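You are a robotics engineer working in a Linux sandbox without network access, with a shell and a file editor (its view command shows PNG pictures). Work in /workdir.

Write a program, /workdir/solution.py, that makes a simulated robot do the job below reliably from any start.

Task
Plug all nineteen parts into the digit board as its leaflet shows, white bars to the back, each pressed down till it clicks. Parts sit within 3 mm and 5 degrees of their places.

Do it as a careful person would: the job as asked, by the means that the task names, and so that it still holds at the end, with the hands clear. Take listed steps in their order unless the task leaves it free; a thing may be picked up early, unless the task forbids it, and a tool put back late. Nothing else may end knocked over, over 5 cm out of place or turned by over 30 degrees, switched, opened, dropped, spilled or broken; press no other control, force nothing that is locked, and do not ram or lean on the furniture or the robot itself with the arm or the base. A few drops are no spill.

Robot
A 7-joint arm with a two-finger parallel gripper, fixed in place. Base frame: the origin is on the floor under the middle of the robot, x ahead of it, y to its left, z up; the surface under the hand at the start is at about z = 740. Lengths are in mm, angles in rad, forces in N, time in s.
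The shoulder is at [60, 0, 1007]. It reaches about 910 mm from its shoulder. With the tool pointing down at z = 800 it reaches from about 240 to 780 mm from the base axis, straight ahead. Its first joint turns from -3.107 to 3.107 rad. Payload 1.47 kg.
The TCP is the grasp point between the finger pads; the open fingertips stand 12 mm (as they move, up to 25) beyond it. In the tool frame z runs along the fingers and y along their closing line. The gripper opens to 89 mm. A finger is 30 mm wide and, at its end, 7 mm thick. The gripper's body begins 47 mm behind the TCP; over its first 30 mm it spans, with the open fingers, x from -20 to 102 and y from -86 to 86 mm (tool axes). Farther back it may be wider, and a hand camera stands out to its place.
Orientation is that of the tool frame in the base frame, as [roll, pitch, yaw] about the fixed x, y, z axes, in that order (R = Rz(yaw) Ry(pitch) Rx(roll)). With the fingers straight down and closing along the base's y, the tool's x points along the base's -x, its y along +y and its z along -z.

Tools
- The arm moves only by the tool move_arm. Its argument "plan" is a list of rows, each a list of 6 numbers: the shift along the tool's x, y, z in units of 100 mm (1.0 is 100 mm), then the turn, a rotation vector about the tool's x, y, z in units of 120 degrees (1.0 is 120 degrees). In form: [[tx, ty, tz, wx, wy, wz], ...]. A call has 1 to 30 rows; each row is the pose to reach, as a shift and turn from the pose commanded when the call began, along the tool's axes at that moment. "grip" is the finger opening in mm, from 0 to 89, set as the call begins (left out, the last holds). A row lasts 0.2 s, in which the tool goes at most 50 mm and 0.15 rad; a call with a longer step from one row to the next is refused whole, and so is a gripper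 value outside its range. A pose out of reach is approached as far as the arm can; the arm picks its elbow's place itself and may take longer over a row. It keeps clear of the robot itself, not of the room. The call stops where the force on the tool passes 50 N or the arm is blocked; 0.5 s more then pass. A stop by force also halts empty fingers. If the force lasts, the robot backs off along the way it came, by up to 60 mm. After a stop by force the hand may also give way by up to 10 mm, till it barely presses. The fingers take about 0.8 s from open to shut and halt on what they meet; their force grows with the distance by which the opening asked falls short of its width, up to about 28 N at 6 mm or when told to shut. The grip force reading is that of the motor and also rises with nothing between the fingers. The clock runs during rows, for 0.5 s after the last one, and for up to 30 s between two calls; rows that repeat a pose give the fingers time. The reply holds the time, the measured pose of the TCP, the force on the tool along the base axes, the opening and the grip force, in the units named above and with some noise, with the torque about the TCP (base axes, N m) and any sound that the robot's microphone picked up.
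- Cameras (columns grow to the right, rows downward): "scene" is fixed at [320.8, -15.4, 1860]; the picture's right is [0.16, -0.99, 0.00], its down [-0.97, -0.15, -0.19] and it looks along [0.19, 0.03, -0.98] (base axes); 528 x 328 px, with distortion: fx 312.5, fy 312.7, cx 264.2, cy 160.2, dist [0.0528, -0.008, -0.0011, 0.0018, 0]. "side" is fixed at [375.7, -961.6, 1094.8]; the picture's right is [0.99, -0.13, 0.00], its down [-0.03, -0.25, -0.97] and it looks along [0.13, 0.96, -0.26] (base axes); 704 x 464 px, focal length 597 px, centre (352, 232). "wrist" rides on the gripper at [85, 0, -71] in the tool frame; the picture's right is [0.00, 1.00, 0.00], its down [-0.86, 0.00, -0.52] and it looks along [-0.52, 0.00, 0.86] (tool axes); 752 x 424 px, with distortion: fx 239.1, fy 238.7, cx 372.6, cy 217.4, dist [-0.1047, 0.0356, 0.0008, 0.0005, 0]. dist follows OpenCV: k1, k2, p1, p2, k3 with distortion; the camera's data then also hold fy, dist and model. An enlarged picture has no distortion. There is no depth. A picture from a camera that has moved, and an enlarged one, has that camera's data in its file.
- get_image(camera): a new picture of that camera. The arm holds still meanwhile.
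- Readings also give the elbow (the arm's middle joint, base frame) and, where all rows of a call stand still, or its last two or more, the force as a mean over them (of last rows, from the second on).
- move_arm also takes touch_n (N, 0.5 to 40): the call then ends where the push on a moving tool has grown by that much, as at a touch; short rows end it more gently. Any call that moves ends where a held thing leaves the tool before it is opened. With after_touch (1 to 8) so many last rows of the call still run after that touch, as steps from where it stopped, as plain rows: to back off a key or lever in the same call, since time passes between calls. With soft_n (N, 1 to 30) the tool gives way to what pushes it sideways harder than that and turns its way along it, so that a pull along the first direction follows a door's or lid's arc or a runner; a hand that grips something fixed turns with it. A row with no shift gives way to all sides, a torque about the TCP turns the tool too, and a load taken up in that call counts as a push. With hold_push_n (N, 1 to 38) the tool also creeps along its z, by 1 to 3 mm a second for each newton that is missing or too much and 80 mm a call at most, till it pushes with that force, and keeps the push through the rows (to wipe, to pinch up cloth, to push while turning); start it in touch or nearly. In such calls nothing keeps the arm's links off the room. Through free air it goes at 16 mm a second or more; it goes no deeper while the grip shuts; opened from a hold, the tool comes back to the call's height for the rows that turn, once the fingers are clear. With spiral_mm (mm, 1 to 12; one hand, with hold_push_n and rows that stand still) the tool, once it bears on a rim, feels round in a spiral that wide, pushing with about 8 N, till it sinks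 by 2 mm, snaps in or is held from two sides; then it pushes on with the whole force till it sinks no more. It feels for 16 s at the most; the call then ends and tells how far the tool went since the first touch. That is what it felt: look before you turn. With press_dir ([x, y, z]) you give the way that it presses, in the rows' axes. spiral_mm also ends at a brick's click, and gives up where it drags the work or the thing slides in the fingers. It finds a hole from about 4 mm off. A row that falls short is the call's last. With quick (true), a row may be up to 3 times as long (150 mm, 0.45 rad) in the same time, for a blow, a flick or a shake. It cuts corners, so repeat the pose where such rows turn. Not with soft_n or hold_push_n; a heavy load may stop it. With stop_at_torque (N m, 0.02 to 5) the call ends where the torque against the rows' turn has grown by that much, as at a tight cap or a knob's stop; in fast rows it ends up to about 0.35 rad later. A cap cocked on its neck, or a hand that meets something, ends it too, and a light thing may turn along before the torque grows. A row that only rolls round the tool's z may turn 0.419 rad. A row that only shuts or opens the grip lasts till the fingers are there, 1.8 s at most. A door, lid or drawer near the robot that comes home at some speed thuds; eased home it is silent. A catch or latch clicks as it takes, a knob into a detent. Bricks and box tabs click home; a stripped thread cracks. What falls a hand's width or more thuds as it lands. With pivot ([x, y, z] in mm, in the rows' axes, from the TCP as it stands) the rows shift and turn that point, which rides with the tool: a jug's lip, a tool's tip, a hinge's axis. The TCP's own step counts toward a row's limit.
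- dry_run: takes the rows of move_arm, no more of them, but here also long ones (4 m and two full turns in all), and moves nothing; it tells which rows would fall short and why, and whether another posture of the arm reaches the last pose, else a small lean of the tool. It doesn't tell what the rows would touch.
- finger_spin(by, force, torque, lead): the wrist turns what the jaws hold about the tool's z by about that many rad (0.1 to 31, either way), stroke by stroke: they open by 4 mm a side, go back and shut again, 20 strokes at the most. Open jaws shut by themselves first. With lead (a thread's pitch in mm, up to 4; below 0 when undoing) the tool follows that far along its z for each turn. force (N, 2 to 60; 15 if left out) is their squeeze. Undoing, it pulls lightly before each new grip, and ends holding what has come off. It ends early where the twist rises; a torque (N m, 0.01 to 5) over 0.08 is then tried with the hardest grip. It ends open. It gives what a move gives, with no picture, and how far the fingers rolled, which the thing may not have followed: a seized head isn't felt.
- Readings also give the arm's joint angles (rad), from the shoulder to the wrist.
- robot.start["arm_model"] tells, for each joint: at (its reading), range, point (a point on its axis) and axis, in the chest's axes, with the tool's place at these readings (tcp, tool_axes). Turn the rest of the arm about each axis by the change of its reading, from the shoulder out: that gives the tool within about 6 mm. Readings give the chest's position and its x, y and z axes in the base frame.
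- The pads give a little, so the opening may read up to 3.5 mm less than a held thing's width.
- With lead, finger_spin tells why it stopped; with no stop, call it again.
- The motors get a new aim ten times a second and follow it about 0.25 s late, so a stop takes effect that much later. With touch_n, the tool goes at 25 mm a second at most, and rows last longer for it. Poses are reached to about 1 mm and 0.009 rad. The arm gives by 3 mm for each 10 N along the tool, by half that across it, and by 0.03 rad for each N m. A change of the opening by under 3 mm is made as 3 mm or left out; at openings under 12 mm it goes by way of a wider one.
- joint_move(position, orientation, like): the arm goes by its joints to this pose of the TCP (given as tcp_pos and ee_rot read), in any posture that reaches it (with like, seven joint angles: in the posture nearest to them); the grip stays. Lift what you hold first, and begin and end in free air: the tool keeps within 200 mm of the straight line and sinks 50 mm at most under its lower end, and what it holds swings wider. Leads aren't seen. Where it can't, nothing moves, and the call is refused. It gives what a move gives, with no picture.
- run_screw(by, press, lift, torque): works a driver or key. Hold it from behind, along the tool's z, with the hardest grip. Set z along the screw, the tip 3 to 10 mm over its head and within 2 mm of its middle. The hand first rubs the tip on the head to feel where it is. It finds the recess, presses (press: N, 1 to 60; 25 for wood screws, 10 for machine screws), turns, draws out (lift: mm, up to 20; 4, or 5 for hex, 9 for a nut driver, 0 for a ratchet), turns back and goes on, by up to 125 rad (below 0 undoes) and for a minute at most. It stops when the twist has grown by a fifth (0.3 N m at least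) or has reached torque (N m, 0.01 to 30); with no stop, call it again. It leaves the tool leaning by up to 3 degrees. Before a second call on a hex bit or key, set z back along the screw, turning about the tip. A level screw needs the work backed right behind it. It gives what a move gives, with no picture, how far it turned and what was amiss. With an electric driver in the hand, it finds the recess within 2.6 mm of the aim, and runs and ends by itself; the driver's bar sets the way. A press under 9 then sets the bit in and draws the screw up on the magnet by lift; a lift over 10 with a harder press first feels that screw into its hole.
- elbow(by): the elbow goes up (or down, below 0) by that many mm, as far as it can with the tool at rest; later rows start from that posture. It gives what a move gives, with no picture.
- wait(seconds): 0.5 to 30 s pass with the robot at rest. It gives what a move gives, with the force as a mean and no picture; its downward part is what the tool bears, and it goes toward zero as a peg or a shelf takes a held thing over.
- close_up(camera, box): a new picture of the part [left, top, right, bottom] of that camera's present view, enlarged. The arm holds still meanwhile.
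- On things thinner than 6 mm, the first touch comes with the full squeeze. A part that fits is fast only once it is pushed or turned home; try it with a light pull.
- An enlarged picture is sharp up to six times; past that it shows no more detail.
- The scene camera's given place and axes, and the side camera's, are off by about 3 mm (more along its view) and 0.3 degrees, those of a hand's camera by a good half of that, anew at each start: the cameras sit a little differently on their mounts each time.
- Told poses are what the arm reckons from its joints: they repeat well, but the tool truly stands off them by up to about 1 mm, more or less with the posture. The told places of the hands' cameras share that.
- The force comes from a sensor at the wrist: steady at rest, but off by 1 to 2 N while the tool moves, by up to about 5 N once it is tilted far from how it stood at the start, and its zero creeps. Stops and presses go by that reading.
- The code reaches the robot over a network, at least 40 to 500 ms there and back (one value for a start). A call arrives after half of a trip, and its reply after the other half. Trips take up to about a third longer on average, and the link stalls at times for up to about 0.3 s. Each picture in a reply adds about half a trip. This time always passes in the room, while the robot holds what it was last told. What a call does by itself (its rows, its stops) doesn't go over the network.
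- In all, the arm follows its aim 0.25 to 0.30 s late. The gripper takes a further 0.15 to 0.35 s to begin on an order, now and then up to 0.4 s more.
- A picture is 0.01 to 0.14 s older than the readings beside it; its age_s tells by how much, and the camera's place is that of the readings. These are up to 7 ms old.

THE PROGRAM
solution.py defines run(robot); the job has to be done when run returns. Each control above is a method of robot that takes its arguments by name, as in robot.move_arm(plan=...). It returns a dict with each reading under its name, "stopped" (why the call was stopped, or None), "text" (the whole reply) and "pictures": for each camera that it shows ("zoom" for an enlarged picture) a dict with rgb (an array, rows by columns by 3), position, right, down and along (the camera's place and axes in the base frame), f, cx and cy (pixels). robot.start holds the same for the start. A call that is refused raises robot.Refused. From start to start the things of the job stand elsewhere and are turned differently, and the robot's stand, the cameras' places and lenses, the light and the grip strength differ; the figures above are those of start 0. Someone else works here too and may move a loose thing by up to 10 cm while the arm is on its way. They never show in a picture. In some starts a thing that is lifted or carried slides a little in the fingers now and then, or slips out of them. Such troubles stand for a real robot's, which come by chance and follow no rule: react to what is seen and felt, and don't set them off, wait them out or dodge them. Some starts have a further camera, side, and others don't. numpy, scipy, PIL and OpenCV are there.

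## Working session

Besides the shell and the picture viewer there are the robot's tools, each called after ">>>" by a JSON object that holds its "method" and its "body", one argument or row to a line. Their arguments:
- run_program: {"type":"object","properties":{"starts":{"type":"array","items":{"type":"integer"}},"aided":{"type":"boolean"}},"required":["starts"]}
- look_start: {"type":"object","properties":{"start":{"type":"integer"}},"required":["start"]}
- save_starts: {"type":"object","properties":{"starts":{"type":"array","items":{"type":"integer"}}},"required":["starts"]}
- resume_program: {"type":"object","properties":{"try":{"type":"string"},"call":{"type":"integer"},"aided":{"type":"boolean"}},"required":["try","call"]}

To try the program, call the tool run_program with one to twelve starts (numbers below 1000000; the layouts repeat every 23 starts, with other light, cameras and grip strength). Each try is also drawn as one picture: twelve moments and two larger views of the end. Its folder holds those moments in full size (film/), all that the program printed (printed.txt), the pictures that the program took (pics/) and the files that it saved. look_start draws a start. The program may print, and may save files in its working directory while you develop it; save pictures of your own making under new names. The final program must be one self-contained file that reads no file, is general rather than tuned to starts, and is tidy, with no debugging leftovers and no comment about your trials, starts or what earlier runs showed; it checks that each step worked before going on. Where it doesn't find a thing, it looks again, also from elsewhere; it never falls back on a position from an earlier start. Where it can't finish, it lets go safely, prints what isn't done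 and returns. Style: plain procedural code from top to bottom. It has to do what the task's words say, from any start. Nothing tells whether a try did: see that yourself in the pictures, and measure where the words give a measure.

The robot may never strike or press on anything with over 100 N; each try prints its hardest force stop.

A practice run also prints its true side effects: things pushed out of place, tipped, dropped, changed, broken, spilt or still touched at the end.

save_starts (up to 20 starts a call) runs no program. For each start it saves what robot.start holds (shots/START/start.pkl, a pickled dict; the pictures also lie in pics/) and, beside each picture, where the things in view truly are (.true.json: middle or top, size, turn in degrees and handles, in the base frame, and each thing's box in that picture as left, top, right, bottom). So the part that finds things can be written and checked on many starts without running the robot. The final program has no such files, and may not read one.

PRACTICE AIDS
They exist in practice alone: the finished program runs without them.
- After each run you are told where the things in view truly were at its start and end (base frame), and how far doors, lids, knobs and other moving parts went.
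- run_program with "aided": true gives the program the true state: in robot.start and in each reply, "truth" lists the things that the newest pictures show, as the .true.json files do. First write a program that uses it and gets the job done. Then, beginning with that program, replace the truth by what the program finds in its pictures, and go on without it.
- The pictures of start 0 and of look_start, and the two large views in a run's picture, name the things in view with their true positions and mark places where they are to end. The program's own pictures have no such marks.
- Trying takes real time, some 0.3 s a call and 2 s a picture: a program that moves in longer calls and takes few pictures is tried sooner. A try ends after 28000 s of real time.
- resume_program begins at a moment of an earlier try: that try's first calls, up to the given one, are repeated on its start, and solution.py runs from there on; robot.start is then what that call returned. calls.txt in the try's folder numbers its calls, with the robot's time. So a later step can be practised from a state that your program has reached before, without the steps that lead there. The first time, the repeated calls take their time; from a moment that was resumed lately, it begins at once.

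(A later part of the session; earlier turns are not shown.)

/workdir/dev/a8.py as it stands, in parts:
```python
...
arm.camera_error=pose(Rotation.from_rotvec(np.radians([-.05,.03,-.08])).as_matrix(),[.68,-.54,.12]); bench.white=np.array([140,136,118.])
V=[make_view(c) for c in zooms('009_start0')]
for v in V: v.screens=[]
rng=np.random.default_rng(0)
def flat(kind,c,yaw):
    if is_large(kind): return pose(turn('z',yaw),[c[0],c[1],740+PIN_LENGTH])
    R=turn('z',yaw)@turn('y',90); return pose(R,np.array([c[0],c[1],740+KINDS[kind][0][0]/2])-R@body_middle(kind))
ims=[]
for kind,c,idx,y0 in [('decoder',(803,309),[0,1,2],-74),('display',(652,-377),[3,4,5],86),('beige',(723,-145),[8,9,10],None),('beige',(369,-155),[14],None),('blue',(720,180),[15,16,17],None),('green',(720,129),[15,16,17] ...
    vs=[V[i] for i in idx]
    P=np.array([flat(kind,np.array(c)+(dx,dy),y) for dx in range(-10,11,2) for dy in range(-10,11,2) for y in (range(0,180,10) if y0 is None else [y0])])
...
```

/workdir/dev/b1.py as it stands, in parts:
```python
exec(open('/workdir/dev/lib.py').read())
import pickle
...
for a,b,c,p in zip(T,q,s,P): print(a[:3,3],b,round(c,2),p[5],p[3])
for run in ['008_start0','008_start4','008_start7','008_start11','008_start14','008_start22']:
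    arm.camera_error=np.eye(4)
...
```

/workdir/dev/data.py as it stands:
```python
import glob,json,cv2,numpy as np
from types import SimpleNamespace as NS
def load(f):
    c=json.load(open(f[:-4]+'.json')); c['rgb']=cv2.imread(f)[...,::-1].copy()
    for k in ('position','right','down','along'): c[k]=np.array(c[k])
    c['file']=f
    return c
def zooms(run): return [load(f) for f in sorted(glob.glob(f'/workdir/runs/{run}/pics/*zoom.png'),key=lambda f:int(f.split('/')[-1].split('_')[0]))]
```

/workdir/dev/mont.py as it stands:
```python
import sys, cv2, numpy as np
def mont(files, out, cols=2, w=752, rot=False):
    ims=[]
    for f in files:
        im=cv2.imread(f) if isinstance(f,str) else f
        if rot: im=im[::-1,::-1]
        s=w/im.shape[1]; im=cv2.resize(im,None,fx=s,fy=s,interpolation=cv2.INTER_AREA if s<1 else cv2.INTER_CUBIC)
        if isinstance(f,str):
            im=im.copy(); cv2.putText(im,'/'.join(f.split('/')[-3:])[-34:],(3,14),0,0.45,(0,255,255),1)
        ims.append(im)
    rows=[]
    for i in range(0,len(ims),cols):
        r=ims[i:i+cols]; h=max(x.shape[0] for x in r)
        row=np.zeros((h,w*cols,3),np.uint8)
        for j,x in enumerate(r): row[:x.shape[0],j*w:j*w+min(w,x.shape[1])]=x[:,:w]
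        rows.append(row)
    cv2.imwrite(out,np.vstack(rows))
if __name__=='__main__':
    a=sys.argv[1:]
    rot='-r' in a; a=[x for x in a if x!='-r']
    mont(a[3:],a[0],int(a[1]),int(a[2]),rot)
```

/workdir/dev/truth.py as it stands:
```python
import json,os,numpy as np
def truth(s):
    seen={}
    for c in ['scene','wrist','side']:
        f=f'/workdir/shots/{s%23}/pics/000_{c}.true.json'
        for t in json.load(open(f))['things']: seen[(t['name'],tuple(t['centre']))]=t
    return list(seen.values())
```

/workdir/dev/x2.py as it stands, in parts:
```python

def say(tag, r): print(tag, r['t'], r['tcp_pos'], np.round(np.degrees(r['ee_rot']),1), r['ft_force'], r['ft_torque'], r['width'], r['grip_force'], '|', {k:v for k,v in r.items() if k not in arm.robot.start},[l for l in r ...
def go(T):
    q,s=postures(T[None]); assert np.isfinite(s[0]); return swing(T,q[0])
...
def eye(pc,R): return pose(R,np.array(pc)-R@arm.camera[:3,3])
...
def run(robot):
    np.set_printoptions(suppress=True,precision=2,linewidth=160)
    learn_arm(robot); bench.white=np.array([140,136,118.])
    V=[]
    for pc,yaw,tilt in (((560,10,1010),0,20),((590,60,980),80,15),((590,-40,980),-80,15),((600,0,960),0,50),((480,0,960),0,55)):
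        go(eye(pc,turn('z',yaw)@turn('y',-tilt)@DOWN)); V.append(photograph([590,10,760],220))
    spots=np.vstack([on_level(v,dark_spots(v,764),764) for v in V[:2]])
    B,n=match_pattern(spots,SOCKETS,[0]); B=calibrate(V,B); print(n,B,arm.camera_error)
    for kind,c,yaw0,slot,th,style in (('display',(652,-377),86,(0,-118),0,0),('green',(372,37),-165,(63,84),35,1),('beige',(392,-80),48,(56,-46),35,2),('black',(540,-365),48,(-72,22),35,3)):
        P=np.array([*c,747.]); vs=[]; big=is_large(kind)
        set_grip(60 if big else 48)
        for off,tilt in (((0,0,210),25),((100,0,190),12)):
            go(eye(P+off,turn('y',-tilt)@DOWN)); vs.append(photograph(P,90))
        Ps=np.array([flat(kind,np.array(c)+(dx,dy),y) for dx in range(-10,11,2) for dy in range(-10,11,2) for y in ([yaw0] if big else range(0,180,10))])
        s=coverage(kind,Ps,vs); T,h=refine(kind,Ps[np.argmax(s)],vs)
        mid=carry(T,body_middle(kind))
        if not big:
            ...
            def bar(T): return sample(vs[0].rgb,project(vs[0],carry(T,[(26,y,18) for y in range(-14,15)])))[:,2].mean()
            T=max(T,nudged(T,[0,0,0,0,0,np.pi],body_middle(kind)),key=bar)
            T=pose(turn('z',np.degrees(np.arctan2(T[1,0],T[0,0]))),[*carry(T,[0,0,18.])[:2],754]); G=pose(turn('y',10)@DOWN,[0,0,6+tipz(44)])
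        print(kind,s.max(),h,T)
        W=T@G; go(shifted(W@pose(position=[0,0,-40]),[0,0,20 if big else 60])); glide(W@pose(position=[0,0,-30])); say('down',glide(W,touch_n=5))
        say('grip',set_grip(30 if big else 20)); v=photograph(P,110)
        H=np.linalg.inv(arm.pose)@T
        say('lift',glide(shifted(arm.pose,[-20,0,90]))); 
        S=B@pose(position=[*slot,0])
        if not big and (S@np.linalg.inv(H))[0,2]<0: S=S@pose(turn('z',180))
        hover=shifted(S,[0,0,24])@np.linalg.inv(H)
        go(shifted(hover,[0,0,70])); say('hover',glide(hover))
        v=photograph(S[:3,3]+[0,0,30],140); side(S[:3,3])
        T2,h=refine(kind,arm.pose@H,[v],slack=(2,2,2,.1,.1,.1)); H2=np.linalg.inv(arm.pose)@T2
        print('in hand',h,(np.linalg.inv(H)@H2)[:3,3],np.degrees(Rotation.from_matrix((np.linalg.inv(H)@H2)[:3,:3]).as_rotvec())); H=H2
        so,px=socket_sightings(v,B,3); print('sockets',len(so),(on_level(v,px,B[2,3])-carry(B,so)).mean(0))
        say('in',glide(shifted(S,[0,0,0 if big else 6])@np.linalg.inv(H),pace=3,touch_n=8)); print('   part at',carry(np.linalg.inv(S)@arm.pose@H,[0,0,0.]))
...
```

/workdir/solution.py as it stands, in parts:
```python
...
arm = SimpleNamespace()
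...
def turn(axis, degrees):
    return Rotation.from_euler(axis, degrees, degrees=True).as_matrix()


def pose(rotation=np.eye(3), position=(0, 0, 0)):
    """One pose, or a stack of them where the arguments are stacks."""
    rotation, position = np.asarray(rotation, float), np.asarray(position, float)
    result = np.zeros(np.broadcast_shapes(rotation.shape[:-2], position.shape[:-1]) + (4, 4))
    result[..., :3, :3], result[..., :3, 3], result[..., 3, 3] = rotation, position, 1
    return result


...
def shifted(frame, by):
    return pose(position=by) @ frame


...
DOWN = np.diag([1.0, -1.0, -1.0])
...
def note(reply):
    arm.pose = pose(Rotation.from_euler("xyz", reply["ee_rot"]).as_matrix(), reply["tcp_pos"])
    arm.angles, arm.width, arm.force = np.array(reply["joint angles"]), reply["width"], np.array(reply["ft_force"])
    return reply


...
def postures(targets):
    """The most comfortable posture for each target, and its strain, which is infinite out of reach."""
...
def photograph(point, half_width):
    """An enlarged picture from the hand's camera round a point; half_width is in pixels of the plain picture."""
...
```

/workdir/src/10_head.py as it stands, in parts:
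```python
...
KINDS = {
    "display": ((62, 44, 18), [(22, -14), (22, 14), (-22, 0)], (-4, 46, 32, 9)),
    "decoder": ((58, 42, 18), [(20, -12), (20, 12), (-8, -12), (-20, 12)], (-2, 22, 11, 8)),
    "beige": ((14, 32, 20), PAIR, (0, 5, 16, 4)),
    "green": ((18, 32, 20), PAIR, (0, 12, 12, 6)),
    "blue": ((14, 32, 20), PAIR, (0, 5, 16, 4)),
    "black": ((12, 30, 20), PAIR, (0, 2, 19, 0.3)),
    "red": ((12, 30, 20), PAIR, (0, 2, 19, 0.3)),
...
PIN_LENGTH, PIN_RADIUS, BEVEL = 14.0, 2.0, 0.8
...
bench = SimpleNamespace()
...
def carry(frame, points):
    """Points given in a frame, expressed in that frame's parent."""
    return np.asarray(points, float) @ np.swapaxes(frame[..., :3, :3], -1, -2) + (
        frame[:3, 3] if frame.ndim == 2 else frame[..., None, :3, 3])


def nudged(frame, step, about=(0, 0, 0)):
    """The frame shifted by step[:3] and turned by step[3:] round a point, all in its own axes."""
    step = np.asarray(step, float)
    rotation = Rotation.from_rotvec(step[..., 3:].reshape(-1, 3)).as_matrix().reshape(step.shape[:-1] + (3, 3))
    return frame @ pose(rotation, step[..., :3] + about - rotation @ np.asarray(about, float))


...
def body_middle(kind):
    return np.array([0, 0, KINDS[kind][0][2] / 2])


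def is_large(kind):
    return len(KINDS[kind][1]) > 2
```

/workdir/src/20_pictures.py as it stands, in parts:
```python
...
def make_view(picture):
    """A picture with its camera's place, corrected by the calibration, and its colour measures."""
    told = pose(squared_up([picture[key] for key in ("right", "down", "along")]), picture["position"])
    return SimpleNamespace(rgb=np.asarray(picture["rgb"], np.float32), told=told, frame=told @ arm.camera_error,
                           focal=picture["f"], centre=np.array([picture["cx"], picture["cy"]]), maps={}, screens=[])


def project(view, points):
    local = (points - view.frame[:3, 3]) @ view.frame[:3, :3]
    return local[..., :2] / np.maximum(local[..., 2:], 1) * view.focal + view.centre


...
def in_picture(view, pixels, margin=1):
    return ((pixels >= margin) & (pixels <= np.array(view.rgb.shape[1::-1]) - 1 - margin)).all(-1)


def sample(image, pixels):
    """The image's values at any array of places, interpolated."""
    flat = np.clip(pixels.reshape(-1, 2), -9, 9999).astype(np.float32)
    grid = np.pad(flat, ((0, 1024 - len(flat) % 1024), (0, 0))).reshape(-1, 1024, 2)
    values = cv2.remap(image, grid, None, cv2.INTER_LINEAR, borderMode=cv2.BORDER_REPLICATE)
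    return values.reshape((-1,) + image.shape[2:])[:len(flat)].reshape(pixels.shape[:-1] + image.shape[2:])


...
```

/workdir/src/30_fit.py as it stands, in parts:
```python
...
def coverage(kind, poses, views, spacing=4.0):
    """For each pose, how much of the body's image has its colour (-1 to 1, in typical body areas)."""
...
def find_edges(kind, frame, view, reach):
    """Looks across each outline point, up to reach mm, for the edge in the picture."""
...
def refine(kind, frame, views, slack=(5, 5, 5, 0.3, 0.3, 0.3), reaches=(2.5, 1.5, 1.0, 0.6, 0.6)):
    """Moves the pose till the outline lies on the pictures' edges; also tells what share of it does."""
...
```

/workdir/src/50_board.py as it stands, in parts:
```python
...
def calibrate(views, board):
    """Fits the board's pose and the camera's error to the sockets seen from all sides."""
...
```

```bash
cd /workdir && cut -c1-330 runs/013_start0/printed.txt | sed 's/; the commanded pose now.*//' | grep -v '^ *\[' | awk '/^   z/{printf " z=%.1f",$2;next}{printf "\n%s",$0}' | head -130;  python3 dev/mont.py pics/a.png 4 460 $(ls runs/013_start0/pics/*zoom.png | tail -28)
```

```text
40.59102365271217 [[  1.     0.     0.   588.77]
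display 0.41407825603348425 0.9043824701195219 [[   0.08   -1.      0.    650.24]
down 37.6 [649.9, -378.7, 782.0] [180.    9.9  85.5] [0.1, -0.2, 1.0] [0.05, 0.02, 0.01] 60.1 0.1 | {"joints allow a turn about the tool's z of": [5.411, -1.222]} []
grip 39.5 [650.0, -378.8, 782.3] [180.    9.9  85.5] [0.2, -0.2, 1.1] [0.05, 0.03, 0.0] 44.0 27.9 | {'mean force': [0.2, -0.23, 0.98], "joints allow a turn about the tool's z of": [5.411, -1.222]} ['mean force: [0.2, -0.23, 0.98]']
lift 42.0 [629.7, -377.6, 873.0] [-179.9   10.3   85.5] [0.5, -0.5, 0.6] [0.1, 0.05, 0.0] 29.9 0.0 | {"joints allow a turn about the tool's z of": [5.411, -1.222], 'stopped in row 3': 'the held thing left the tool; the commanded pose is now the measured one'} ['stopped in row 3: the held thing left the tool; the commanded pose i
hover 46.9 [587.0, -110.1, 815.1] [179.6  10.2  -0.2] [0.2, -0.3, -0.5] [0.05, 0.05, 0.01] 29.9 0.1 | {"joints allow a turn about the tool's z of": [3.84, -3.491]} []
in hand 0.0 [0. 0. 0.] [0. 0. 0.]
sockets 7 [-0.23  0.15  0.  ]
in 51.2 [589.4, -109.7, 792.8] [-179.8    9.7   -0.1] [0.7, -0.7, -0.2] [0.11, 0.12, -0.01] 29.9 0.1 | {"joints allow a turn about the tool's z of": [3.84, -3.491]} []
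   part at [ 1.33 -0.1   0.83]
press 10 53.8 [588.6, -109.7, 790.5] [-179.9    9.4   -0.1] [-3.8, -0.2, 10.8] [0.11, 0.06, 0.01] 29.9 0.5 | {'mean force': [-3.7, 0.15, 9.77], "joints allow a turn about the tool's z of": [3.84, -3.491]} ['mean force: [-3.7, 0.15, 9.77]'] z=-1.5
press 14 56.4 [588.5, -109.8, 790.4] [-179.8    9.2   -0.1] [-4.2, 0.1, 13.6] [0.14, 0.03, 0.02] 30.4 0.6 | {'mean force': [-4.81, 0.13, 14.32], "joints allow a turn about the tool's z of": [3.84, -3.491]} ['mean force: [-4.81, 0.13, 14.32]'] z=-1.6
press 18 59.0 [588.5, -109.9, 790.3] [-179.7    9.1   -0.1] [-7.5, 0.6, 19.4] [0.21, 0.04, 0.02] 30.8 1.7 | {'mean force': [-7.29, 0.61, 19.06], "joints allow a turn about the tool's z of": [3.84, -3.491]} ['mean force: [-7.29, 0.61, 19.06]'] z=-1.7
press 22 62.5 [589.8, -110.2, 789.2] [179.8   8.6  -0.3] [-7.3, 0.5, 24.8] [0.08, -0.09, 0.02] 33.7 8.2 | {'mean force': [-7.89, 0.53, 23.08], "joints allow a turn about the tool's z of": [3.84, -3.491]} ['mean force: [-7.89, 0.53, 23.08]'] z=-2.8
press 26 65.1 [589.8, -110.4, 790.1] [179.9   8.4  -0.3] [-7.4, 0.9, 27.5] [0.14, -0.13, 0.06] 26.8 3.6 | {'mean force': [-7.94, 0.84, 27.61], "joints allow a turn about the tool's z of": [3.84, -3.491]} ['mean force: [-7.94, 0.84, 27.61]'] z=-1.9
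press 30 67.7 [589.8, -110.5, 790.0] [179.9   8.4  -0.3] [-10.7, 1.4, 33.3] [0.18, -0.1, 0.06] 27.3 4.1 | {'mean force': [-9.95, 1.31, 31.91], "joints allow a turn about the tool's z of": [3.84, -3.491]} ['mean force: [-9.95, 1.31, 31.91]'] z=-2.0
press 34 70.3 [589.8, -110.6, 789.9] [179.9   8.3  -0.3] [-12.8, 1.9, 37.1] [0.22, -0.09, 0.06] 27.5 5.1 | {'mean force': [-12.39, 1.77, 36.23], "joints allow a turn about the tool's z of": [3.84, -3.491]} ['mean force: [-12.39, 1.77, 36.23]'] z=-2.1
press 38 72.9 [589.7, -110.6, 789.8] [180.    8.1  -0.3] [-13.4, 2.2, 40.5] [0.25, -0.11, 0.07] 27.9 6.0 | {'mean force': [-13.42, 2.27, 40.28], "joints allow a turn about the tool's z of": [3.84, -3.491]} ['mean force: [-13.42, 2.27, 40.28]'] z=-2.2
Traceback (most recent call last):
  File "solution.py", line 466, in run
    go(eye(P+off,turn('y',-tilt)@DOWN)); vs.append(photograph(P,90))
    ~~^^^^^^^^^^^^^^^^^^^^^^^^^^^^^^^^^
  File "solution.py", line 445, in go
    q,s=postures(T[None]); assert np.isfinite(s[0]); return swing(T,q[0])
                                  ~~~~~~~~~~~^^^^^^
AssertionError
```

View /workdir/runs/013_start0/film.png

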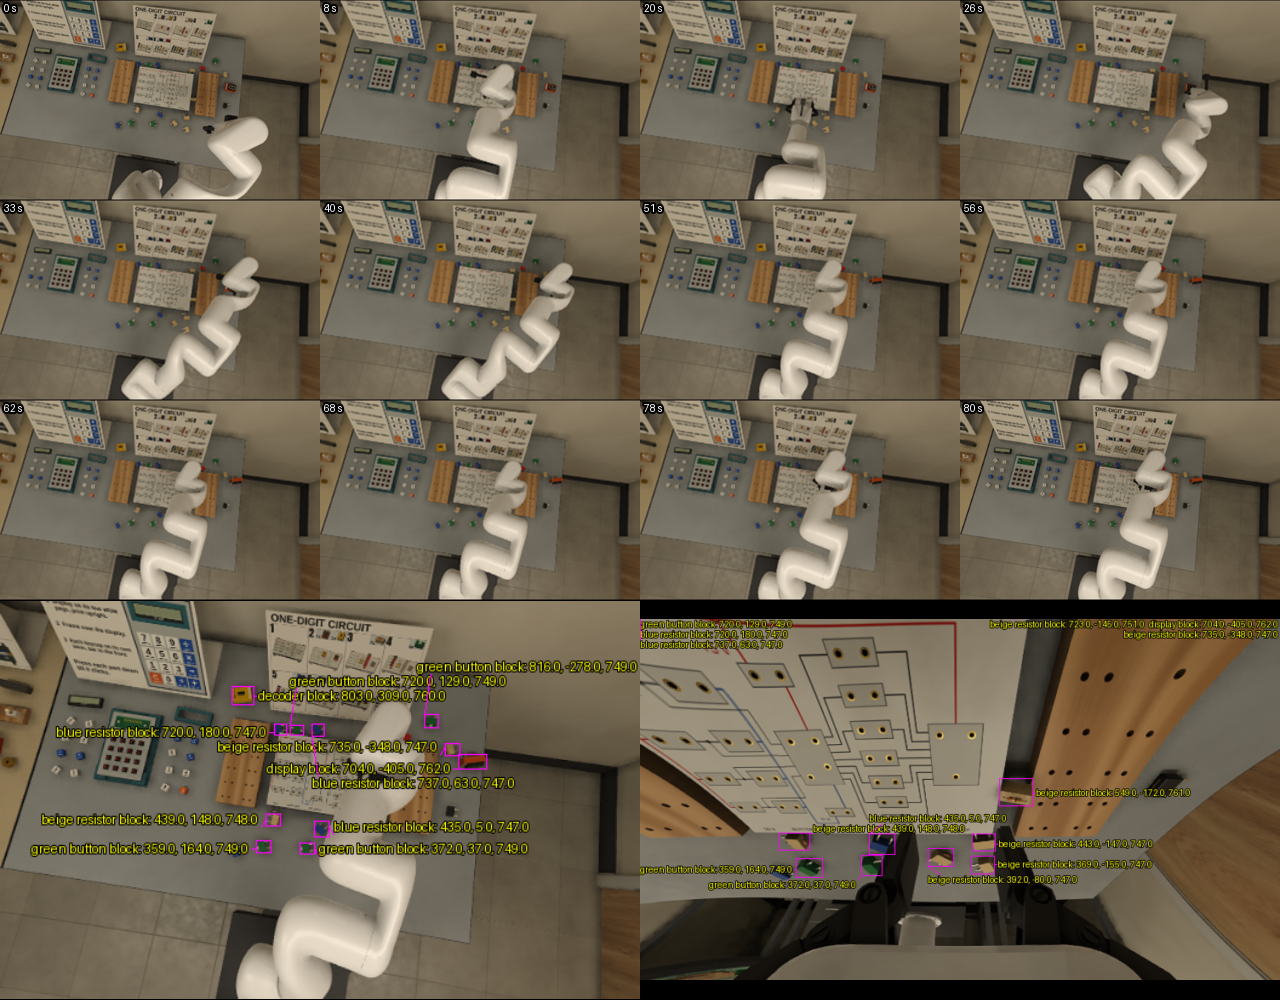

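```bash
cd /workdir && python3 - <<'E'
import sys; sys.path.insert(0,'dev')
from truth import truth
for s in range(23):
    L=[]
    for t in truth(s):
        big=t['size'][0]>40; f=t['foot_top_z']
        if big and (t['tilt']>1 or f[0]>741) or not big and (abs(t['tilt']-90)>12 or f[1]-f[0]>t['size'][1]+5 or f[0]>742):
            L.append(f"{t['name'][:3]}{tuple(int(v) for v in t['centre'])} y{t['yaw']:.0f} t{t['tilt']} {int(f[0])}-{int(f[1])}")
    print(s,len(truth(s)),'; '.join(L))
E
python3 dev/mont.py pics/a.png 6 310 $(for s in 7 8 13 15 19; do ls runs/009_start$s/pics/*zoom.png | awk 'NR%3==2'; done | head -54)
```

```text
0 16 bei(723, -145, 751) y100 t96 740-762; bei(549, -172, 761) y-90 t15 739-783
1 16 gre(513, -72, 754) y0 t48 734-774
2 16 dec(760, 178, 763) y-81 t7 739-788
3 16 dec(680, 167, 766) y-90 t0 746-787
4 16 bei(531, 393, 761) y-89 t15 739-783
5 16 blu(567, 42, 753) y180 t54 734-772
6 16 gre(486, 293, 754) y0 t48 734-774
7 16 blu(629, 91, 757) y83 t90 740-774
8 16 bei(583, -172, 751) y-180 t56 735-768; bei(521, -171, 751) y-180 t56 735-768; gre(457, 155, 754) y0 t90 740-768
9 16 dec(680, 367, 766) y-90 t0 746-787; dis(656, -227, 764) y-137 t8 739-789; gre(633, 292, 753) y0 t52 734-772
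10 16 dis(683, -378, 766) y-90 t0 746-787; gre(495, 92, 754) y-3 t47 734-774; gre(596, 93, 754) y0 t48 734-774
11 16 blu(459, 146, 752) y-175 t90 740-764
12 16 
13 16 dis(683, -278, 766) y-90 t0 746-787; bei(625, -170, 759) y-35 t8 739-779; bei(723, -121, 752) y-172 t110 739-765; blu(574, 192, 751) y0 t56 735-768
14 16 blu(448, 54, 749) y-76 t100 739-759; gre(733, -212, 751) y72 t101 739-764
15 16 dis(730, -382, 761) y39 t32 728-795; gre(523, -222, 762) y94 t15 739-786
16 16 
17 16 dec(680, 267, 766) y-90 t0 746-787; dis(745, -311, 764) y66 t9 737-790
18 16 blu(541, 293, 761) y83 t14 739-784
19 16 gre(557, -172, 757) y-152 t54 732-783
20 16 dec(680, 267, 766) y-90 t0 746-787
21 16 dis(683, -178, 766) y-90 t0 746-787; bei(533, -72, 751) y-180 t56 735-768
22 16 
```

View /workdir/pics/a.png

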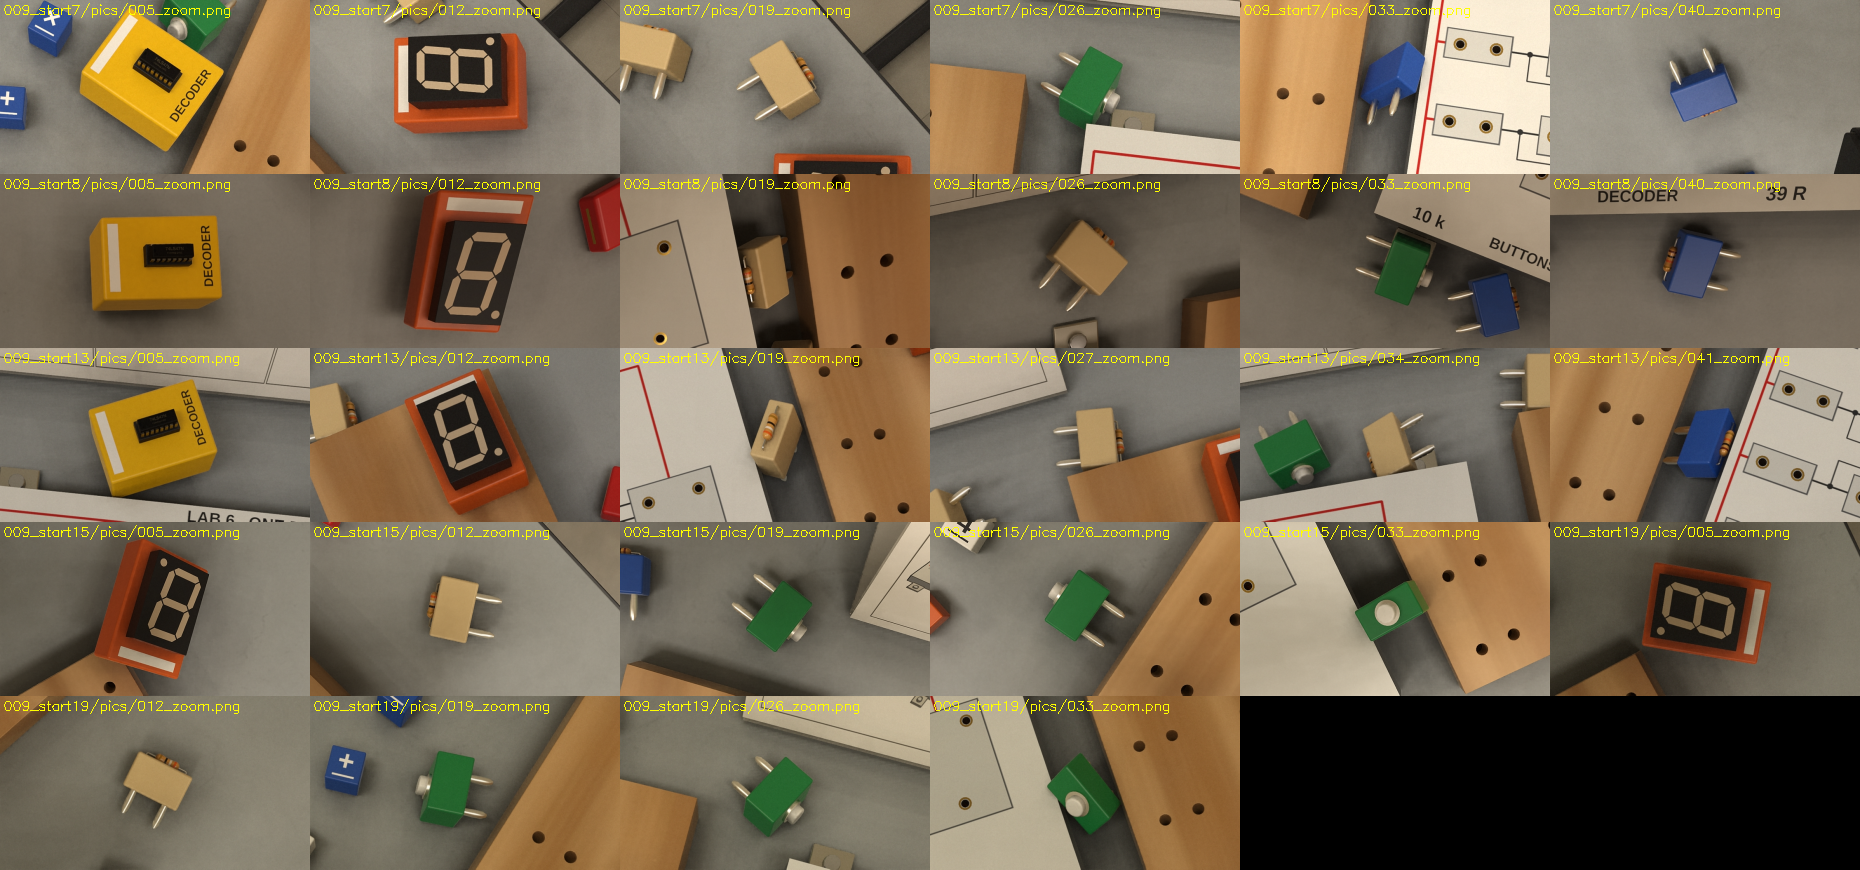

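```bash
cd /workdir && python3 - <<'E'
p='/workdir/dev/x2.py'; s=open(p).read()
s=s.replace("""            go(eye(P+off,turn('y',-tilt)@DOWN)); vs.append(photograph(P,90))""","""            go(next(T for T in (eye(P+off,turn('y',-tl)@DOWN) for tl in (tilt,10,0,-10)) if np.isfinite(postures(T[None])[1][0]))); vs.append(photograph(P,90))""")
s=s.replace("    for kind,c,yaw0,slot,th,style in","""    rng=np.random.default_rng(0)
    for C in (pose(DOWN,[500,-100,900]),pose(turn('y',-55)@DOWN,[620,100,900])):
        go(C); print('jm',arm.pose[:3,3]-C[:3,3],np.degrees(Rotation.from_matrix(arm.pose[:3,:3]@C[:3,:3].T).as_rotvec()))
        for d in ([0,0,-30],[0,0,-20],[0,0,0],[0,0,-3],[1,0,0],[-1,0,0],[0,1,0],[0,-1,0],[0,0,30],[0,0,0],[30,30,0],[0,0,-30],[0,0,-10],[-30,-30,40]):
            r=note(robot.move_arm(plan=[[*(C[:3,:3].T@d/100),0,0,0]])); C=shifted(C,d)
            print(d,arm.pose[:3,3]-C[:3,3],np.degrees(Rotation.from_matrix(arm.pose[:3,:3]@C[:3,:3].T).as_rotvec()))
    for kind,c,yaw0,slot,th,style in""")
s=s.replace("(('display',(652,-377),86,(0,-118),0,0),('green',(372,37),-165,(63,84),35,1),('beige',(392,-80),48,(56,-46),35,2),('black',(540,-365),48,(-72,22),35,3))","(('green',(372,37),-165,(63,84),35,1),('beige',(392,-80),48,(56,-46),35,2),('beige',(369,-155),48,(0,-46),35,3),('display',(652,-377),86,(0,-118),0,0))")
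s=s.replace("        S=B@pose","        if arm.width<(40 if big else 28): continue\n        S=B@pose").replace("{k:v for k,v in r.items() if k not in arm.robot.start},","").replace("not l.startswith('joints allow')","not l.startswith(('joints allow','mean f'))")
open(p,'w').write(s)
E
cat src/*.py dev/x2.py > solution.py
```

```text
(no output)
```

>>> {"method": "run_program", "body": {
  "starts": [0]
}}

```text
start 0: the program crashed; ended at 41 s after 25 calls; force stops 0; side effects: none; picture: runs/014_start0/film.png
truly, at the start (base frame, mm): decoder block middle [803.0, 309.0, 760.0], turned -164.0 degrees; display block middle [652.0, -377.0, 760.0], turned -4.0 degrees; beige resistor block middle [439.0, 148.0, 748.0], turned -7.0 degrees; beige resistor block middle [392.0, -80.0, 747.0], turned 48.0 degrees; beige resistor block middle [443.0, -147.0, 747.0], turned -79.0 degrees; beige resistor block middle [735.0, -348.0, 747.0], turned -162.0 degrees; beige resistor block middle [723.0, -145.0, 751.0], turned 100.0 degrees; beige resistor block middle [549.0, -172.0, 761.0], turned -90.0 degrees; beige resistor block middle [369.0, -155.0, 747.0], turned 25.0 degrees; green button block middle [372.0, 37.0, 749.0], turned -165.0 degrees; blue resistor block middle [435.0, 5.0, 747.0], turned -120.0 degrees; green button block middle [720.0, 129.0, 749.0], turned 6.0 degrees; blue resistor block middle [720.0, 180.0, 747.0], turned -160.0 degrees; green button block middle [359.0, 164.0, 749.0], turned -152.0 degrees; blue resistor block middle [737.0, 63.0, 747.0], turned -132.0 degrees; green button block middle [816.0, -278.0, 749.0], turned -91.0 degrees
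truly, at the end (base frame, mm): decoder block middle [803.0, 309.0, 760.0], turned -164.0 degrees; display block middle [652.0, -377.0, 760.0], turned -4.0 degrees; beige resistor block middle [439.0, 148.0, 748.0], turned -7.0 degrees; beige resistor block middle [392.0, -80.0, 747.0], turned 48.0 degrees; beige resistor block middle [443.0, -147.0, 747.0], turned -79.0 degrees; beige resistor block middle [735.0, -348.0, 747.0], turned -162.0 degrees; beige resistor block middle [723.0, -145.0, 751.0], turned 100.0 degrees; beige resistor block middle [549.0, -172.0, 761.0], turned -90.0 degrees; beige resistor block middle [369.0, -155.0, 747.0], turned 25.0 degrees; green button block middle [372.0, 37.0, 749.0], turned -165.0 degrees; blue resistor block middle [435.0, 5.0, 747.0], turned -120.0 degrees; green button block middle [720.0, 129.0, 749.0], turned 6.0 degrees; blue resistor block middle [720.0, 180.0, 747.0], turned -160.0 degrees; green button block middle [359.0, 164.0, 749.0], turned -152.0 degrees; blue resistor block middle [737.0, 63.0, 747.0], turned -132.0 degrees; green button block middle [816.0, -278.0, 749.0], turned -91.0 degrees
40.62473600720154 [[  1.     0.     0.   588.8 ]
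 [ -0.     1.     0.     8.29]
 [  0.     0.     1.   763.81]
 [  0.     0.     0.     1.  ]] [[ 1.   -0.    0.    0.72]
 [ 0.    1.   -0.   -0.19]
 [-0.    0.    1.   -3.39]
 [ 0.    0.    0.    1.  ]]
jm [-0.1 -0.6  0.7] [ 0.03 -0.11  0.23]
[0, 0, -30] [-0.4  0.4 -0.3] [0.03 0.   0.23]
[0, 0, -20] [-0.2 -0.1 -0.4] [0.03 0.   0.23]
[0, 0, 0] [-0.2 -0.1 -0.1] [0.03 0.   0.23]
[0, 0, -3] [-0.3  0.  -0.3] [0.03 0.   0.23]
[1, 0, 0] [-0.1  0.1  0.1] [0.03 0.   0.23]
[-1, 0, 0] [-0.2 -0.1  0.1] [0.03 0.   0.23]
[0, 1, 0] [-0.3  0.1 -0.1] [0.03 0.   0.23]
[0, -1, 0] [-0.1 -0.1  0.1] [0.03 0.   0.23]
[0, 0, 30] [0.1 0.  0.7] [ 0.03 -0.11  0.23]
[0, 0, 0] [0.1 0.  0.3] [0.03 0.   0.23]
[30, 30, 0] [ 0.1 -0.3 -0.6] [0.03 0.11 0.11]
[0, 0, -30] [-0.4 -0.3  0. ] [0.03 0.   0.17]
[0, 0, -10] [ 0.1 -0.2  0.2] [0.03 0.   0.17]
Traceback (most recent call last):
  File "solution.py", line 466, in run
    r=note(robot.move_arm(plan=[[*(C[:3,:3].T@d/100),0,0,0]])); C=shifted(C,d)
           ~~~~~~~~~~~~~~^^^^^^^^^^^^^^^^^^^^^^^^^^^^^^^^^^^^
Refused: row 1 steps farther than a row can; nothing moved
```

```bash
cd /workdir && cut -c1-250 runs/014_start0/printed.txt | sed 's/; the commanded pose now.*//' | grep -v '^ \+\[' | awk '/^   z/{printf " z=%.1f",$2;next}{printf "\n%s",$0}' | head -130;  python3 dev/mont.py pics/a.png 4 460 $(ls runs/014_start0/pics/*zoom.png | tail -28)
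```

```text
40.62473600720154 [[  1.     0.     0.   588.8 ]
jm [-0.1 -0.6  0.7] [ 0.03 -0.11  0.23]
[0, 0, -30] [-0.4  0.4 -0.3] [0.03 0.   0.23]
[0, 0, -20] [-0.2 -0.1 -0.4] [0.03 0.   0.23]
[0, 0, 0] [-0.2 -0.1 -0.1] [0.03 0.   0.23]
[0, 0, -3] [-0.3  0.  -0.3] [0.03 0.   0.23]
[1, 0, 0] [-0.1  0.1  0.1] [0.03 0.   0.23]
[-1, 0, 0] [-0.2 -0.1  0.1] [0.03 0.   0.23]
[0, 1, 0] [-0.3  0.1 -0.1] [0.03 0.   0.23]
[0, -1, 0] [-0.1 -0.1  0.1] [0.03 0.   0.23]
[0, 0, 30] [0.1 0.  0.7] [ 0.03 -0.11  0.23]
[0, 0, 0] [0.1 0.  0.3] [0.03 0.   0.23]
[30, 30, 0] [ 0.1 -0.3 -0.6] [0.03 0.11 0.11]
[0, 0, -30] [-0.4 -0.3  0. ] [0.03 0.   0.17]
[0, 0, -10] [ 0.1 -0.2  0.2] [0.03 0.   0.17]
Traceback (most recent call last):
  File "solution.py", line 466, in run
    r=note(robot.move_arm(plan=[[*(C[:3,:3].T@d/100),0,0,0]])); C=shifted(C,d)
           ~~~~~~~~~~~~~~^^^^^^^^^^^^^^^^^^^^^^^^^^^^^^^^^^^^
Refused: row 1 steps farther than a row can; nothing moved
```

```bash
cd /workdir && cat > dev/b2.py <<'E'
exec(open('/workdir/dev/lib.py').read())
arm.camera_error=np.eye(4)
V=[make_view(c) for c in zooms('011_start0')[:5]]
B=calibrate(V,pose(position=[588.8,8.3,764])); print(B[:3,3],arm.camera_error[:3,3])
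def ortho(v,z,x0,x1,y0,y1,sc):
    X,Y=np.meshgrid(np.arange(x1,x0,-1/sc),np.arange(y1,y0,-1/sc),indexing='ij')
    im=sample(v.rgb,project(v,carry(B,np.stack([X,Y,0*X+z],-1))))[...,::-1]
    im=(255*(im/255.)**.7).astype(np.uint8).copy()
    for a in range(-500,500,10):
        for b in range(-500,500,10): cv2.circle(im,(int(round((y1-b)*sc)),int(round((x1-a)*sc))),1,(0,0,255) if a%50==0 and b%50==0 else (255,200,0),-1)
        if a%20==0: cv2.putText(im,str(a),(int((y1-a)*sc)-10,10),0,.35,(255,255,255)); cv2.putText(im,str(a),(0,int((x1-a)*sc)+3),0,.35,(255,255,255))
    return im
S=[make_view(c) for c in zooms('008_start0')]
def edge(v,p0,d,lat,z=0):
    t=np.arange(-8,8,.1); P=np.array(p0+[z])+t[:,None,None]*np.array(d+[0])+np.arange(-15,15)[None,:,None]*np.array(lat+[0])
    px=project(v,carry(B,P))
    if not in_picture(v,px).all(): return np.nan
    g=sample(v.rgb,px).mean(1); s=np.linalg.norm(np.diff(cv2.GaussianBlur(g,(1,15),0),axis=0),axis=1); return round(float(np.dot(p0,np.abs(d))+t[s.argmax()]*sum(d)),1)
for name,p,d,l,z in [('back',[111,0],[1,0],[0,1],0),('front',[-111,0],[-1,0],[0,1],0),('left',[0,164],[0,1],[1,0],0),('right',[40,-164],[0,-1],[1,0],0),
  ('Lin',[0,196],[0,-1],[1,0],-4),('Lout',[0,312],[0,1],[1,0],-4),('Lback',[134,256],[1,0],[0,1],-4),('Lfront',[-124,256],[-1,0],[0,1],-4),('Rin',[0,-196],[0,1],[1,0],-4),('Rout',[0,-312],[0,-1],[1,0],-4)]:
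    print(name,[e for e in (edge(v,p,d,l,z) for v in V+S) if e==e])
bench.white=np.array([140,136,118.])
V=[make_view(c) for c in zooms('009_start0')]
def flat(kind,c,yaw):
    if is_large(kind): return pose(turn('z',yaw),[c[0],c[1],740+PIN_LENGTH])
    R=turn('z',yaw)@turn('y',90); return pose(R,np.array([c[0],c[1],740+KINDS[kind][0][0]/2])-R@body_middle(kind))
for kind,c,idx,y0 in [('decoder',(803,309),[0,1,2],-74),('display',(652,-377),[3,4,5],86),('beige',(723,-145),[8,9,10],None),('blue',(720,180),[15,16,17],None),('green',(720,129),[15,16,17],None),('red',(745,-212),[18,19,20],None),('black',(540,-365),[21,22,23],None)]:
    vs=[V[i] for i in idx]
    P=np.array([flat(kind,np.array(c)+(dx,dy),y) for dx in range(-10,11,2) for dy in range(-10,11,2) for y in (range(0,180,10) if y0 is None else [y0])])
    s=coverage(kind,P,vs); T=P[np.argmax(s)]
    for it in range(6):
        T,h=refine(kind,T,vs)
        J=[];r=[];w=[]
        for v in vs:
            pts,ac,outer,found,wt=find_edges(kind,T,v,1.5); m=pts-body_middle(kind)
            J.append(np.hstack([ac,np.cross(m,ac),ac*m/np.array(KINDS[kind][0])])); r.append(found); w.append(wt/(1+(found/.3)**2))
        J=np.vstack(J);r=np.hstack(r);w=np.hstack(w)
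        d=np.linalg.solve(J.T*w@J+1e-3*np.eye(9),J.T@(w*r)); k=KINDS[kind]; T=nudged(T,d[:6],body_middle(kind)); T=T@pose(position=[0,0,-d[8]/2]); KINDS[kind]=(tuple(np.array(k[0])+d[6:]),k[1],k[2])
    print(kind,s.max().round(2),round(h,2),np.array(KINDS[kind][0]),carry(T,body_middle(kind)),T[:3,2],T[:3,1])
mont([ortho(S[i],-24,-330,330,-520,520,1.5) for i in (9,)]+[ortho(S[i],-24,-330,330,-520,520,1.5) for i in (10,)],'pics/a.png',1,1560)
E
python3 dev/b2.py
```

```text
[588.78   8.32 763.72] [ 0.66 -0.18 -3.31]
back [112.1, 112.0, 112.1, 112.2, 112.5, 112.2, 112.4, 112.3]
front [-112.3, -112.2, -112.3, -111.7, -112.2, -112.2, -111.9]
left [165.2, 165.0, 165.2, 164.9, 164.9]
right [-165.2, -164.9, -165.1, -165.0, -165.1, -165.1, -164.7, -165.2]
Lin [197.9, 197.8, 197.8, 197.7]
Lout [315.8, 315.5]
Lback [136.1, 136.0, 135.4]
Lfront [-126.1, -126.2, -126.5, -125.9]
Rin [-198.0, -197.8, -197.7, -197.9]
Rout [-315.6, -315.9]
decoder 0.92 1.0 [57.84 41.85 19.21] [801.44 306.73 763.62] [ 0.01 -0.    1.  ] [ 0.96  0.28 -0.01]
display 0.42 0.98 [61.4  43.62 18.36] [ 650.32 -378.65  763.01] [ 0.01 -0.    1.  ] [-1.    0.08  0.01]
beige 0.97 0.91 [13.48 31.97 19.96] [ 726.78 -146.08  749.78] [ 0.98  0.17 -0.08] [-0.16  0.98  0.14]
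blue 0.96 0.93 [13.04 32.17 20.11] [716.71 182.4  746.51] [-0.34  0.94  0.  ] [-0.94 -0.34 -0.  ]
green 0.74 0.81 [18.09 31.96 19.74] [719.31 122.45 748.05] [-0.1   0.99 -0.01] [-0.99 -0.1  -0.01]
red 1.06 0.94 [10.4  29.68 21.58] [ 751.65 -208.07  745.53] [-0.92  0.38  0.01] [-0.38 -0.92  0.01]
black 0.87 0.93 [12.2  29.39 21.29] [ 542.79 -364.72  745.31] [ 0.04  1.   -0.03] [-1.    0.04  0.02]
```

```bash
cd /workdir && python3 - <<'E'
p='/workdir/src/10_head.py'; s=open(p).read()
s=s.replace('((62, 44, 18), [(22, -14), (22, 14), (-22, 0)], (-4, 46, 32, 9))','((62, 44, 19), [(22, -14), (22, 14), (-22, 0)], (-4, 46, 32, 8))').replace('(58, 42, 18)','(58, 42, 20)').replace('(-2, 22, 11, 8)','(-2, 22, 11, 7)').replace('(12, 30, 20)','(12, 30, 22)').replace('331.0','330.0')
open(p,'w').write(s)
p='/workdir/dev/x2.py'; s=open(p).read()
s=s.replace(",[-30,-30,40])",",[-20,-20,30])")
open(p,'w').write(s)
E
cat src/*.py dev/x2.py > solution.py
```

```text
(no output)
```

>>> {"method": "run_program", "body": {
  "starts": [0]
}}

```text
start 0: the program crashed; ended at 82 s after 52 calls; force stops 0; side effects: db switch is still touched; picture: runs/015_start0/film.png
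truly, at the start (base frame, mm): decoder block middle [803.0, 309.0, 760.0], turned -164.0 degrees; display block middle [652.0, -377.0, 760.0], turned -4.0 degrees; beige resistor block middle [439.0, 148.0, 748.0], turned -7.0 degrees; beige resistor block middle [392.0, -80.0, 747.0], turned 48.0 degrees; beige resistor block middle [443.0, -147.0, 747.0], turned -79.0 degrees; beige resistor block middle [735.0, -348.0, 747.0], turned -162.0 degrees; beige resistor block middle [723.0, -145.0, 751.0], turned 100.0 degrees; beige resistor block middle [549.0, -172.0, 761.0], turned -90.0 degrees; beige resistor block middle [369.0, -155.0, 747.0], turned 25.0 degrees; green button block middle [372.0, 37.0, 749.0], turned -165.0 degrees; blue resistor block middle [435.0, 5.0, 747.0], turned -120.0 degrees; green button block middle [720.0, 129.0, 749.0], turned 6.0 degrees; blue resistor block middle [720.0, 180.0, 747.0], turned -160.0 degrees; green button block middle [359.0, 164.0, 749.0], turned -152.0 degrees; blue resistor block middle [737.0, 63.0, 747.0], turned -132.0 degrees; green button block middle [816.0, -278.0, 749.0], turned -91.0 degrees
truly, at the end (base frame, mm): decoder block middle [803.0, 309.0, 760.0], turned -164.0 degrees; display block middle [652.0, -377.0, 760.0], turned -4.0 degrees; beige resistor block middle [439.0, 148.0, 748.0], turned -7.0 degrees; beige resistor block middle [392.0, -80.0, 747.0], turned 48.0 degrees; beige resistor block middle [443.0, -147.0, 747.0], turned -79.0 degrees; beige resistor block middle [735.0, -348.0, 747.0], turned -162.0 degrees; beige resistor block middle [723.0, -145.0, 751.0], turned 100.0 degrees; beige resistor block middle [549.0, -172.0, 761.0], turned -90.0 degrees; beige resistor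 block middle [369.0, -155.0, 747.0], turned 25.0 degrees; green button block middle [350.0, 36.0, 839.0], turned -167.0 degrees; blue resistor block middle [435.0, 5.0, 747.0], turned -120.0 degrees; green button block middle [720.0, 129.0, 749.0], turned 6.0 degrees; blue resistor block middle [720.0, 180.0, 747.0], turned -160.0 degrees; green button block middle [359.0, 164.0, 749.0], turned -152.0 degrees; blue resistor block middle [737.0, 63.0, 747.0], turned -132.0 degrees; green button block middle [816.0, -278.0, 749.0], turned -91.0 degrees
-0.02 -0.11 -0.17]
[30, 30, 0] [0.5 0.  0.1] [-0.09  0.   -0.29]
[0, 0, -30] [-0.1  0.1 -0.2] [-0.03  0.   -0.23]
[0, 0, -10] [0.2 0.1 0.1] [-0.03 -0.11 -0.23]
[-20, -20, 30] [-0.3 -0.1  0.3] [-0.09  0.   -0.11]
jm [0.1 0.3 0.3] [-0.05 -0.    0.04]
[0, 0, -30] [0.3 0.4 0.7] [ 0.02 -0.18  0.14]
[0, 0, -20] [-0.1  0.5 -0.2] [ 0.02 -0.18  0.14]
[0, 0, 0] [-0.1  0.2 -0.1] [-0.01 -0.12  0.1 ]
[0, 0, -3] [-0.4  0.1 -0.3] [-0.01 -0.12  0.1 ]
[1, 0, 0] [-0.3  0.3 -0.3] [-0.01 -0.12  0.1 ]
[-1, 0, 0] [-0.4  0.1 -0.7] [-0.01 -0.12  0.1 ]
[0, 1, 0] [-0.7  0.  -0.4] [-0.01 -0.12  0.1 ]
[0, -1, 0] [-0.3  0.1 -0.7] [-0.01 -0.12  0.1 ]
[0, 0, 30] [-0.3  0.  -0.6] [-0.02 -0.    0.09]
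[0, 0, 0] [ 0.1  0.1 -0.1] [-0.02 -0.12  0.09]
[30, 30, 0] [-0.1 -0.2  0.2] [-0.08 -0.12 -0.01]
[0, 0, -30] [0.3 0.5 0.4] [-0.02 -0.23  0.09]
[0, 0, -10] [ 0.2 -0.1 -0.1] [ 0.02 -0.12  0.03]
[-20, -20, 30] [-0.4  0.1 -0.2] [ 0.02 -0.12  0.14]
green 0.8926979140851262 0.9574468085106383 [[ -0.05   0.97  -0.25 372.68]
 [ -0.03   0.25   0.97  29.62]
 [  1.     0.05   0.01 749.25]
 [  0.     0.     0.     1.  ]]
down 77.1 [365.2, 51.3, 771.0] [176.6  34.2 102.6] [-0.9, -0.4, 2.0] [0.21, -0.05, 0.09] 48.0 0.1 | []
grip 79.0 [365.2, 51.5, 771.2] [176.6  34.2 102.7] [-0.8, -0.4, 2.4] [0.24, -0.04, 0.09] 32.3 27.9 | []
lift 81.3 [345.2, 51.1, 861.5] [176.6  34.2 102.7] [-1.1, -0.4, 2.1] [0.23, -0.08, 0.1] 32.3 27.9 | []
Traceback (most recent call last):
  File "solution.py", line 496, in run
    go(shifted(hover,[0,0,70])); say('hover',glide(hover))
    ~~^^^^^^^^^^^^^^^^^^^^^^^^^
  File "solution.py", line 445, in go
    q,s=postures(T[None]); assert np.isfinite(s[0]); return swing(T,q[0])
                                                            ~~~~~^^^^^^^^
  File "solution.py", line 372, in swing
    return note(arm.robot.joint_move(position=target[:3, 3].tolist(), orientation=orientation.tolist(), like=angles.tolist()))
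                ~~~~~~~~~~~~~~~~~~~~^^^^^^^^^^^^^^^^^^^^^^^^^^^^^^^^^^^^^^^^^^^^^^^^^^^^^^^^^^^^^^^^^^^^^^^^^^^^^^^^^^^^^^^^^
Refused: it found no way there; nothing moved
```

```bash
cd /workdir && cut -c1-250 runs/015_start0/printed.txt | sed 's/; the commanded pose now.*//' | grep -v '^ \+\[' | awk '/^   z/{printf " z=%.1f",$2;next}{printf "\n%s",$0}' | tail -n +17 | head -130;  python3 dev/mont.py pics/a.png 4 460 $(ls runs/015_start0/pics/*zoom.png | tail -28)
```

```text
[-20, -20, 30] [-0.3 -0.1  0.3] [-0.09  0.   -0.11]
jm [0.1 0.3 0.3] [-0.05 -0.    0.04]
[0, 0, -30] [0.3 0.4 0.7] [ 0.02 -0.18  0.14]
[0, 0, -20] [-0.1  0.5 -0.2] [ 0.02 -0.18  0.14]
[0, 0, 0] [-0.1  0.2 -0.1] [-0.01 -0.12  0.1 ]
[0, 0, -3] [-0.4  0.1 -0.3] [-0.01 -0.12  0.1 ]
[1, 0, 0] [-0.3  0.3 -0.3] [-0.01 -0.12  0.1 ]
[-1, 0, 0] [-0.4  0.1 -0.7] [-0.01 -0.12  0.1 ]
[0, 1, 0] [-0.7  0.  -0.4] [-0.01 -0.12  0.1 ]
[0, -1, 0] [-0.3  0.1 -0.7] [-0.01 -0.12  0.1 ]
[0, 0, 30] [-0.3  0.  -0.6] [-0.02 -0.    0.09]
[0, 0, 0] [ 0.1  0.1 -0.1] [-0.02 -0.12  0.09]
[30, 30, 0] [-0.1 -0.2  0.2] [-0.08 -0.12 -0.01]
[0, 0, -30] [0.3 0.5 0.4] [-0.02 -0.23  0.09]
[0, 0, -10] [ 0.2 -0.1 -0.1] [ 0.02 -0.12  0.03]
[-20, -20, 30] [-0.4  0.1 -0.2] [ 0.02 -0.12  0.14]
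green 0.8926979140851262 0.9574468085106383 [[ -0.05   0.97  -0.25 372.68]
down 77.1 [365.2, 51.3, 771.0] [176.6  34.2 102.6] [-0.9, -0.4, 2.0] [0.21, -0.05, 0.09] 48.0 0.1 | []
grip 79.0 [365.2, 51.5, 771.2] [176.6  34.2 102.7] [-0.8, -0.4, 2.4] [0.24, -0.04, 0.09] 32.3 27.9 | []
lift 81.3 [345.2, 51.1, 861.5] [176.6  34.2 102.7] [-1.1, -0.4, 2.1] [0.23, -0.08, 0.1] 32.3 27.9 | []
Traceback (most recent call last):
  File "solution.py", line 496, in run
    go(shifted(hover,[0,0,70])); say('hover',glide(hover))
    ~~^^^^^^^^^^^^^^^^^^^^^^^^^
  File "solution.py", line 445, in go
    q,s=postures(T[None]); assert np.isfinite(s[0]); return swing(T,q[0])
                                                            ~~~~~^^^^^^^^
  File "solution.py", line 372, in swing
    return note(arm.robot.joint_move(position=target[:3, 3].tolist(), orientation=orientation.tolist(), like=angles.tolist()))
                ~~~~~~~~~~~~~~~~~~~~^^^^^^^^^^^^^^^^^^^^^^^^^^^^^^^^^^^^^^^^^^^^^^^^^^^^^^^^^^^^^^^^^^^^^^^^^^^^^^^^^^^^^^^^^
Refused: it found no way there; nothing moved
```

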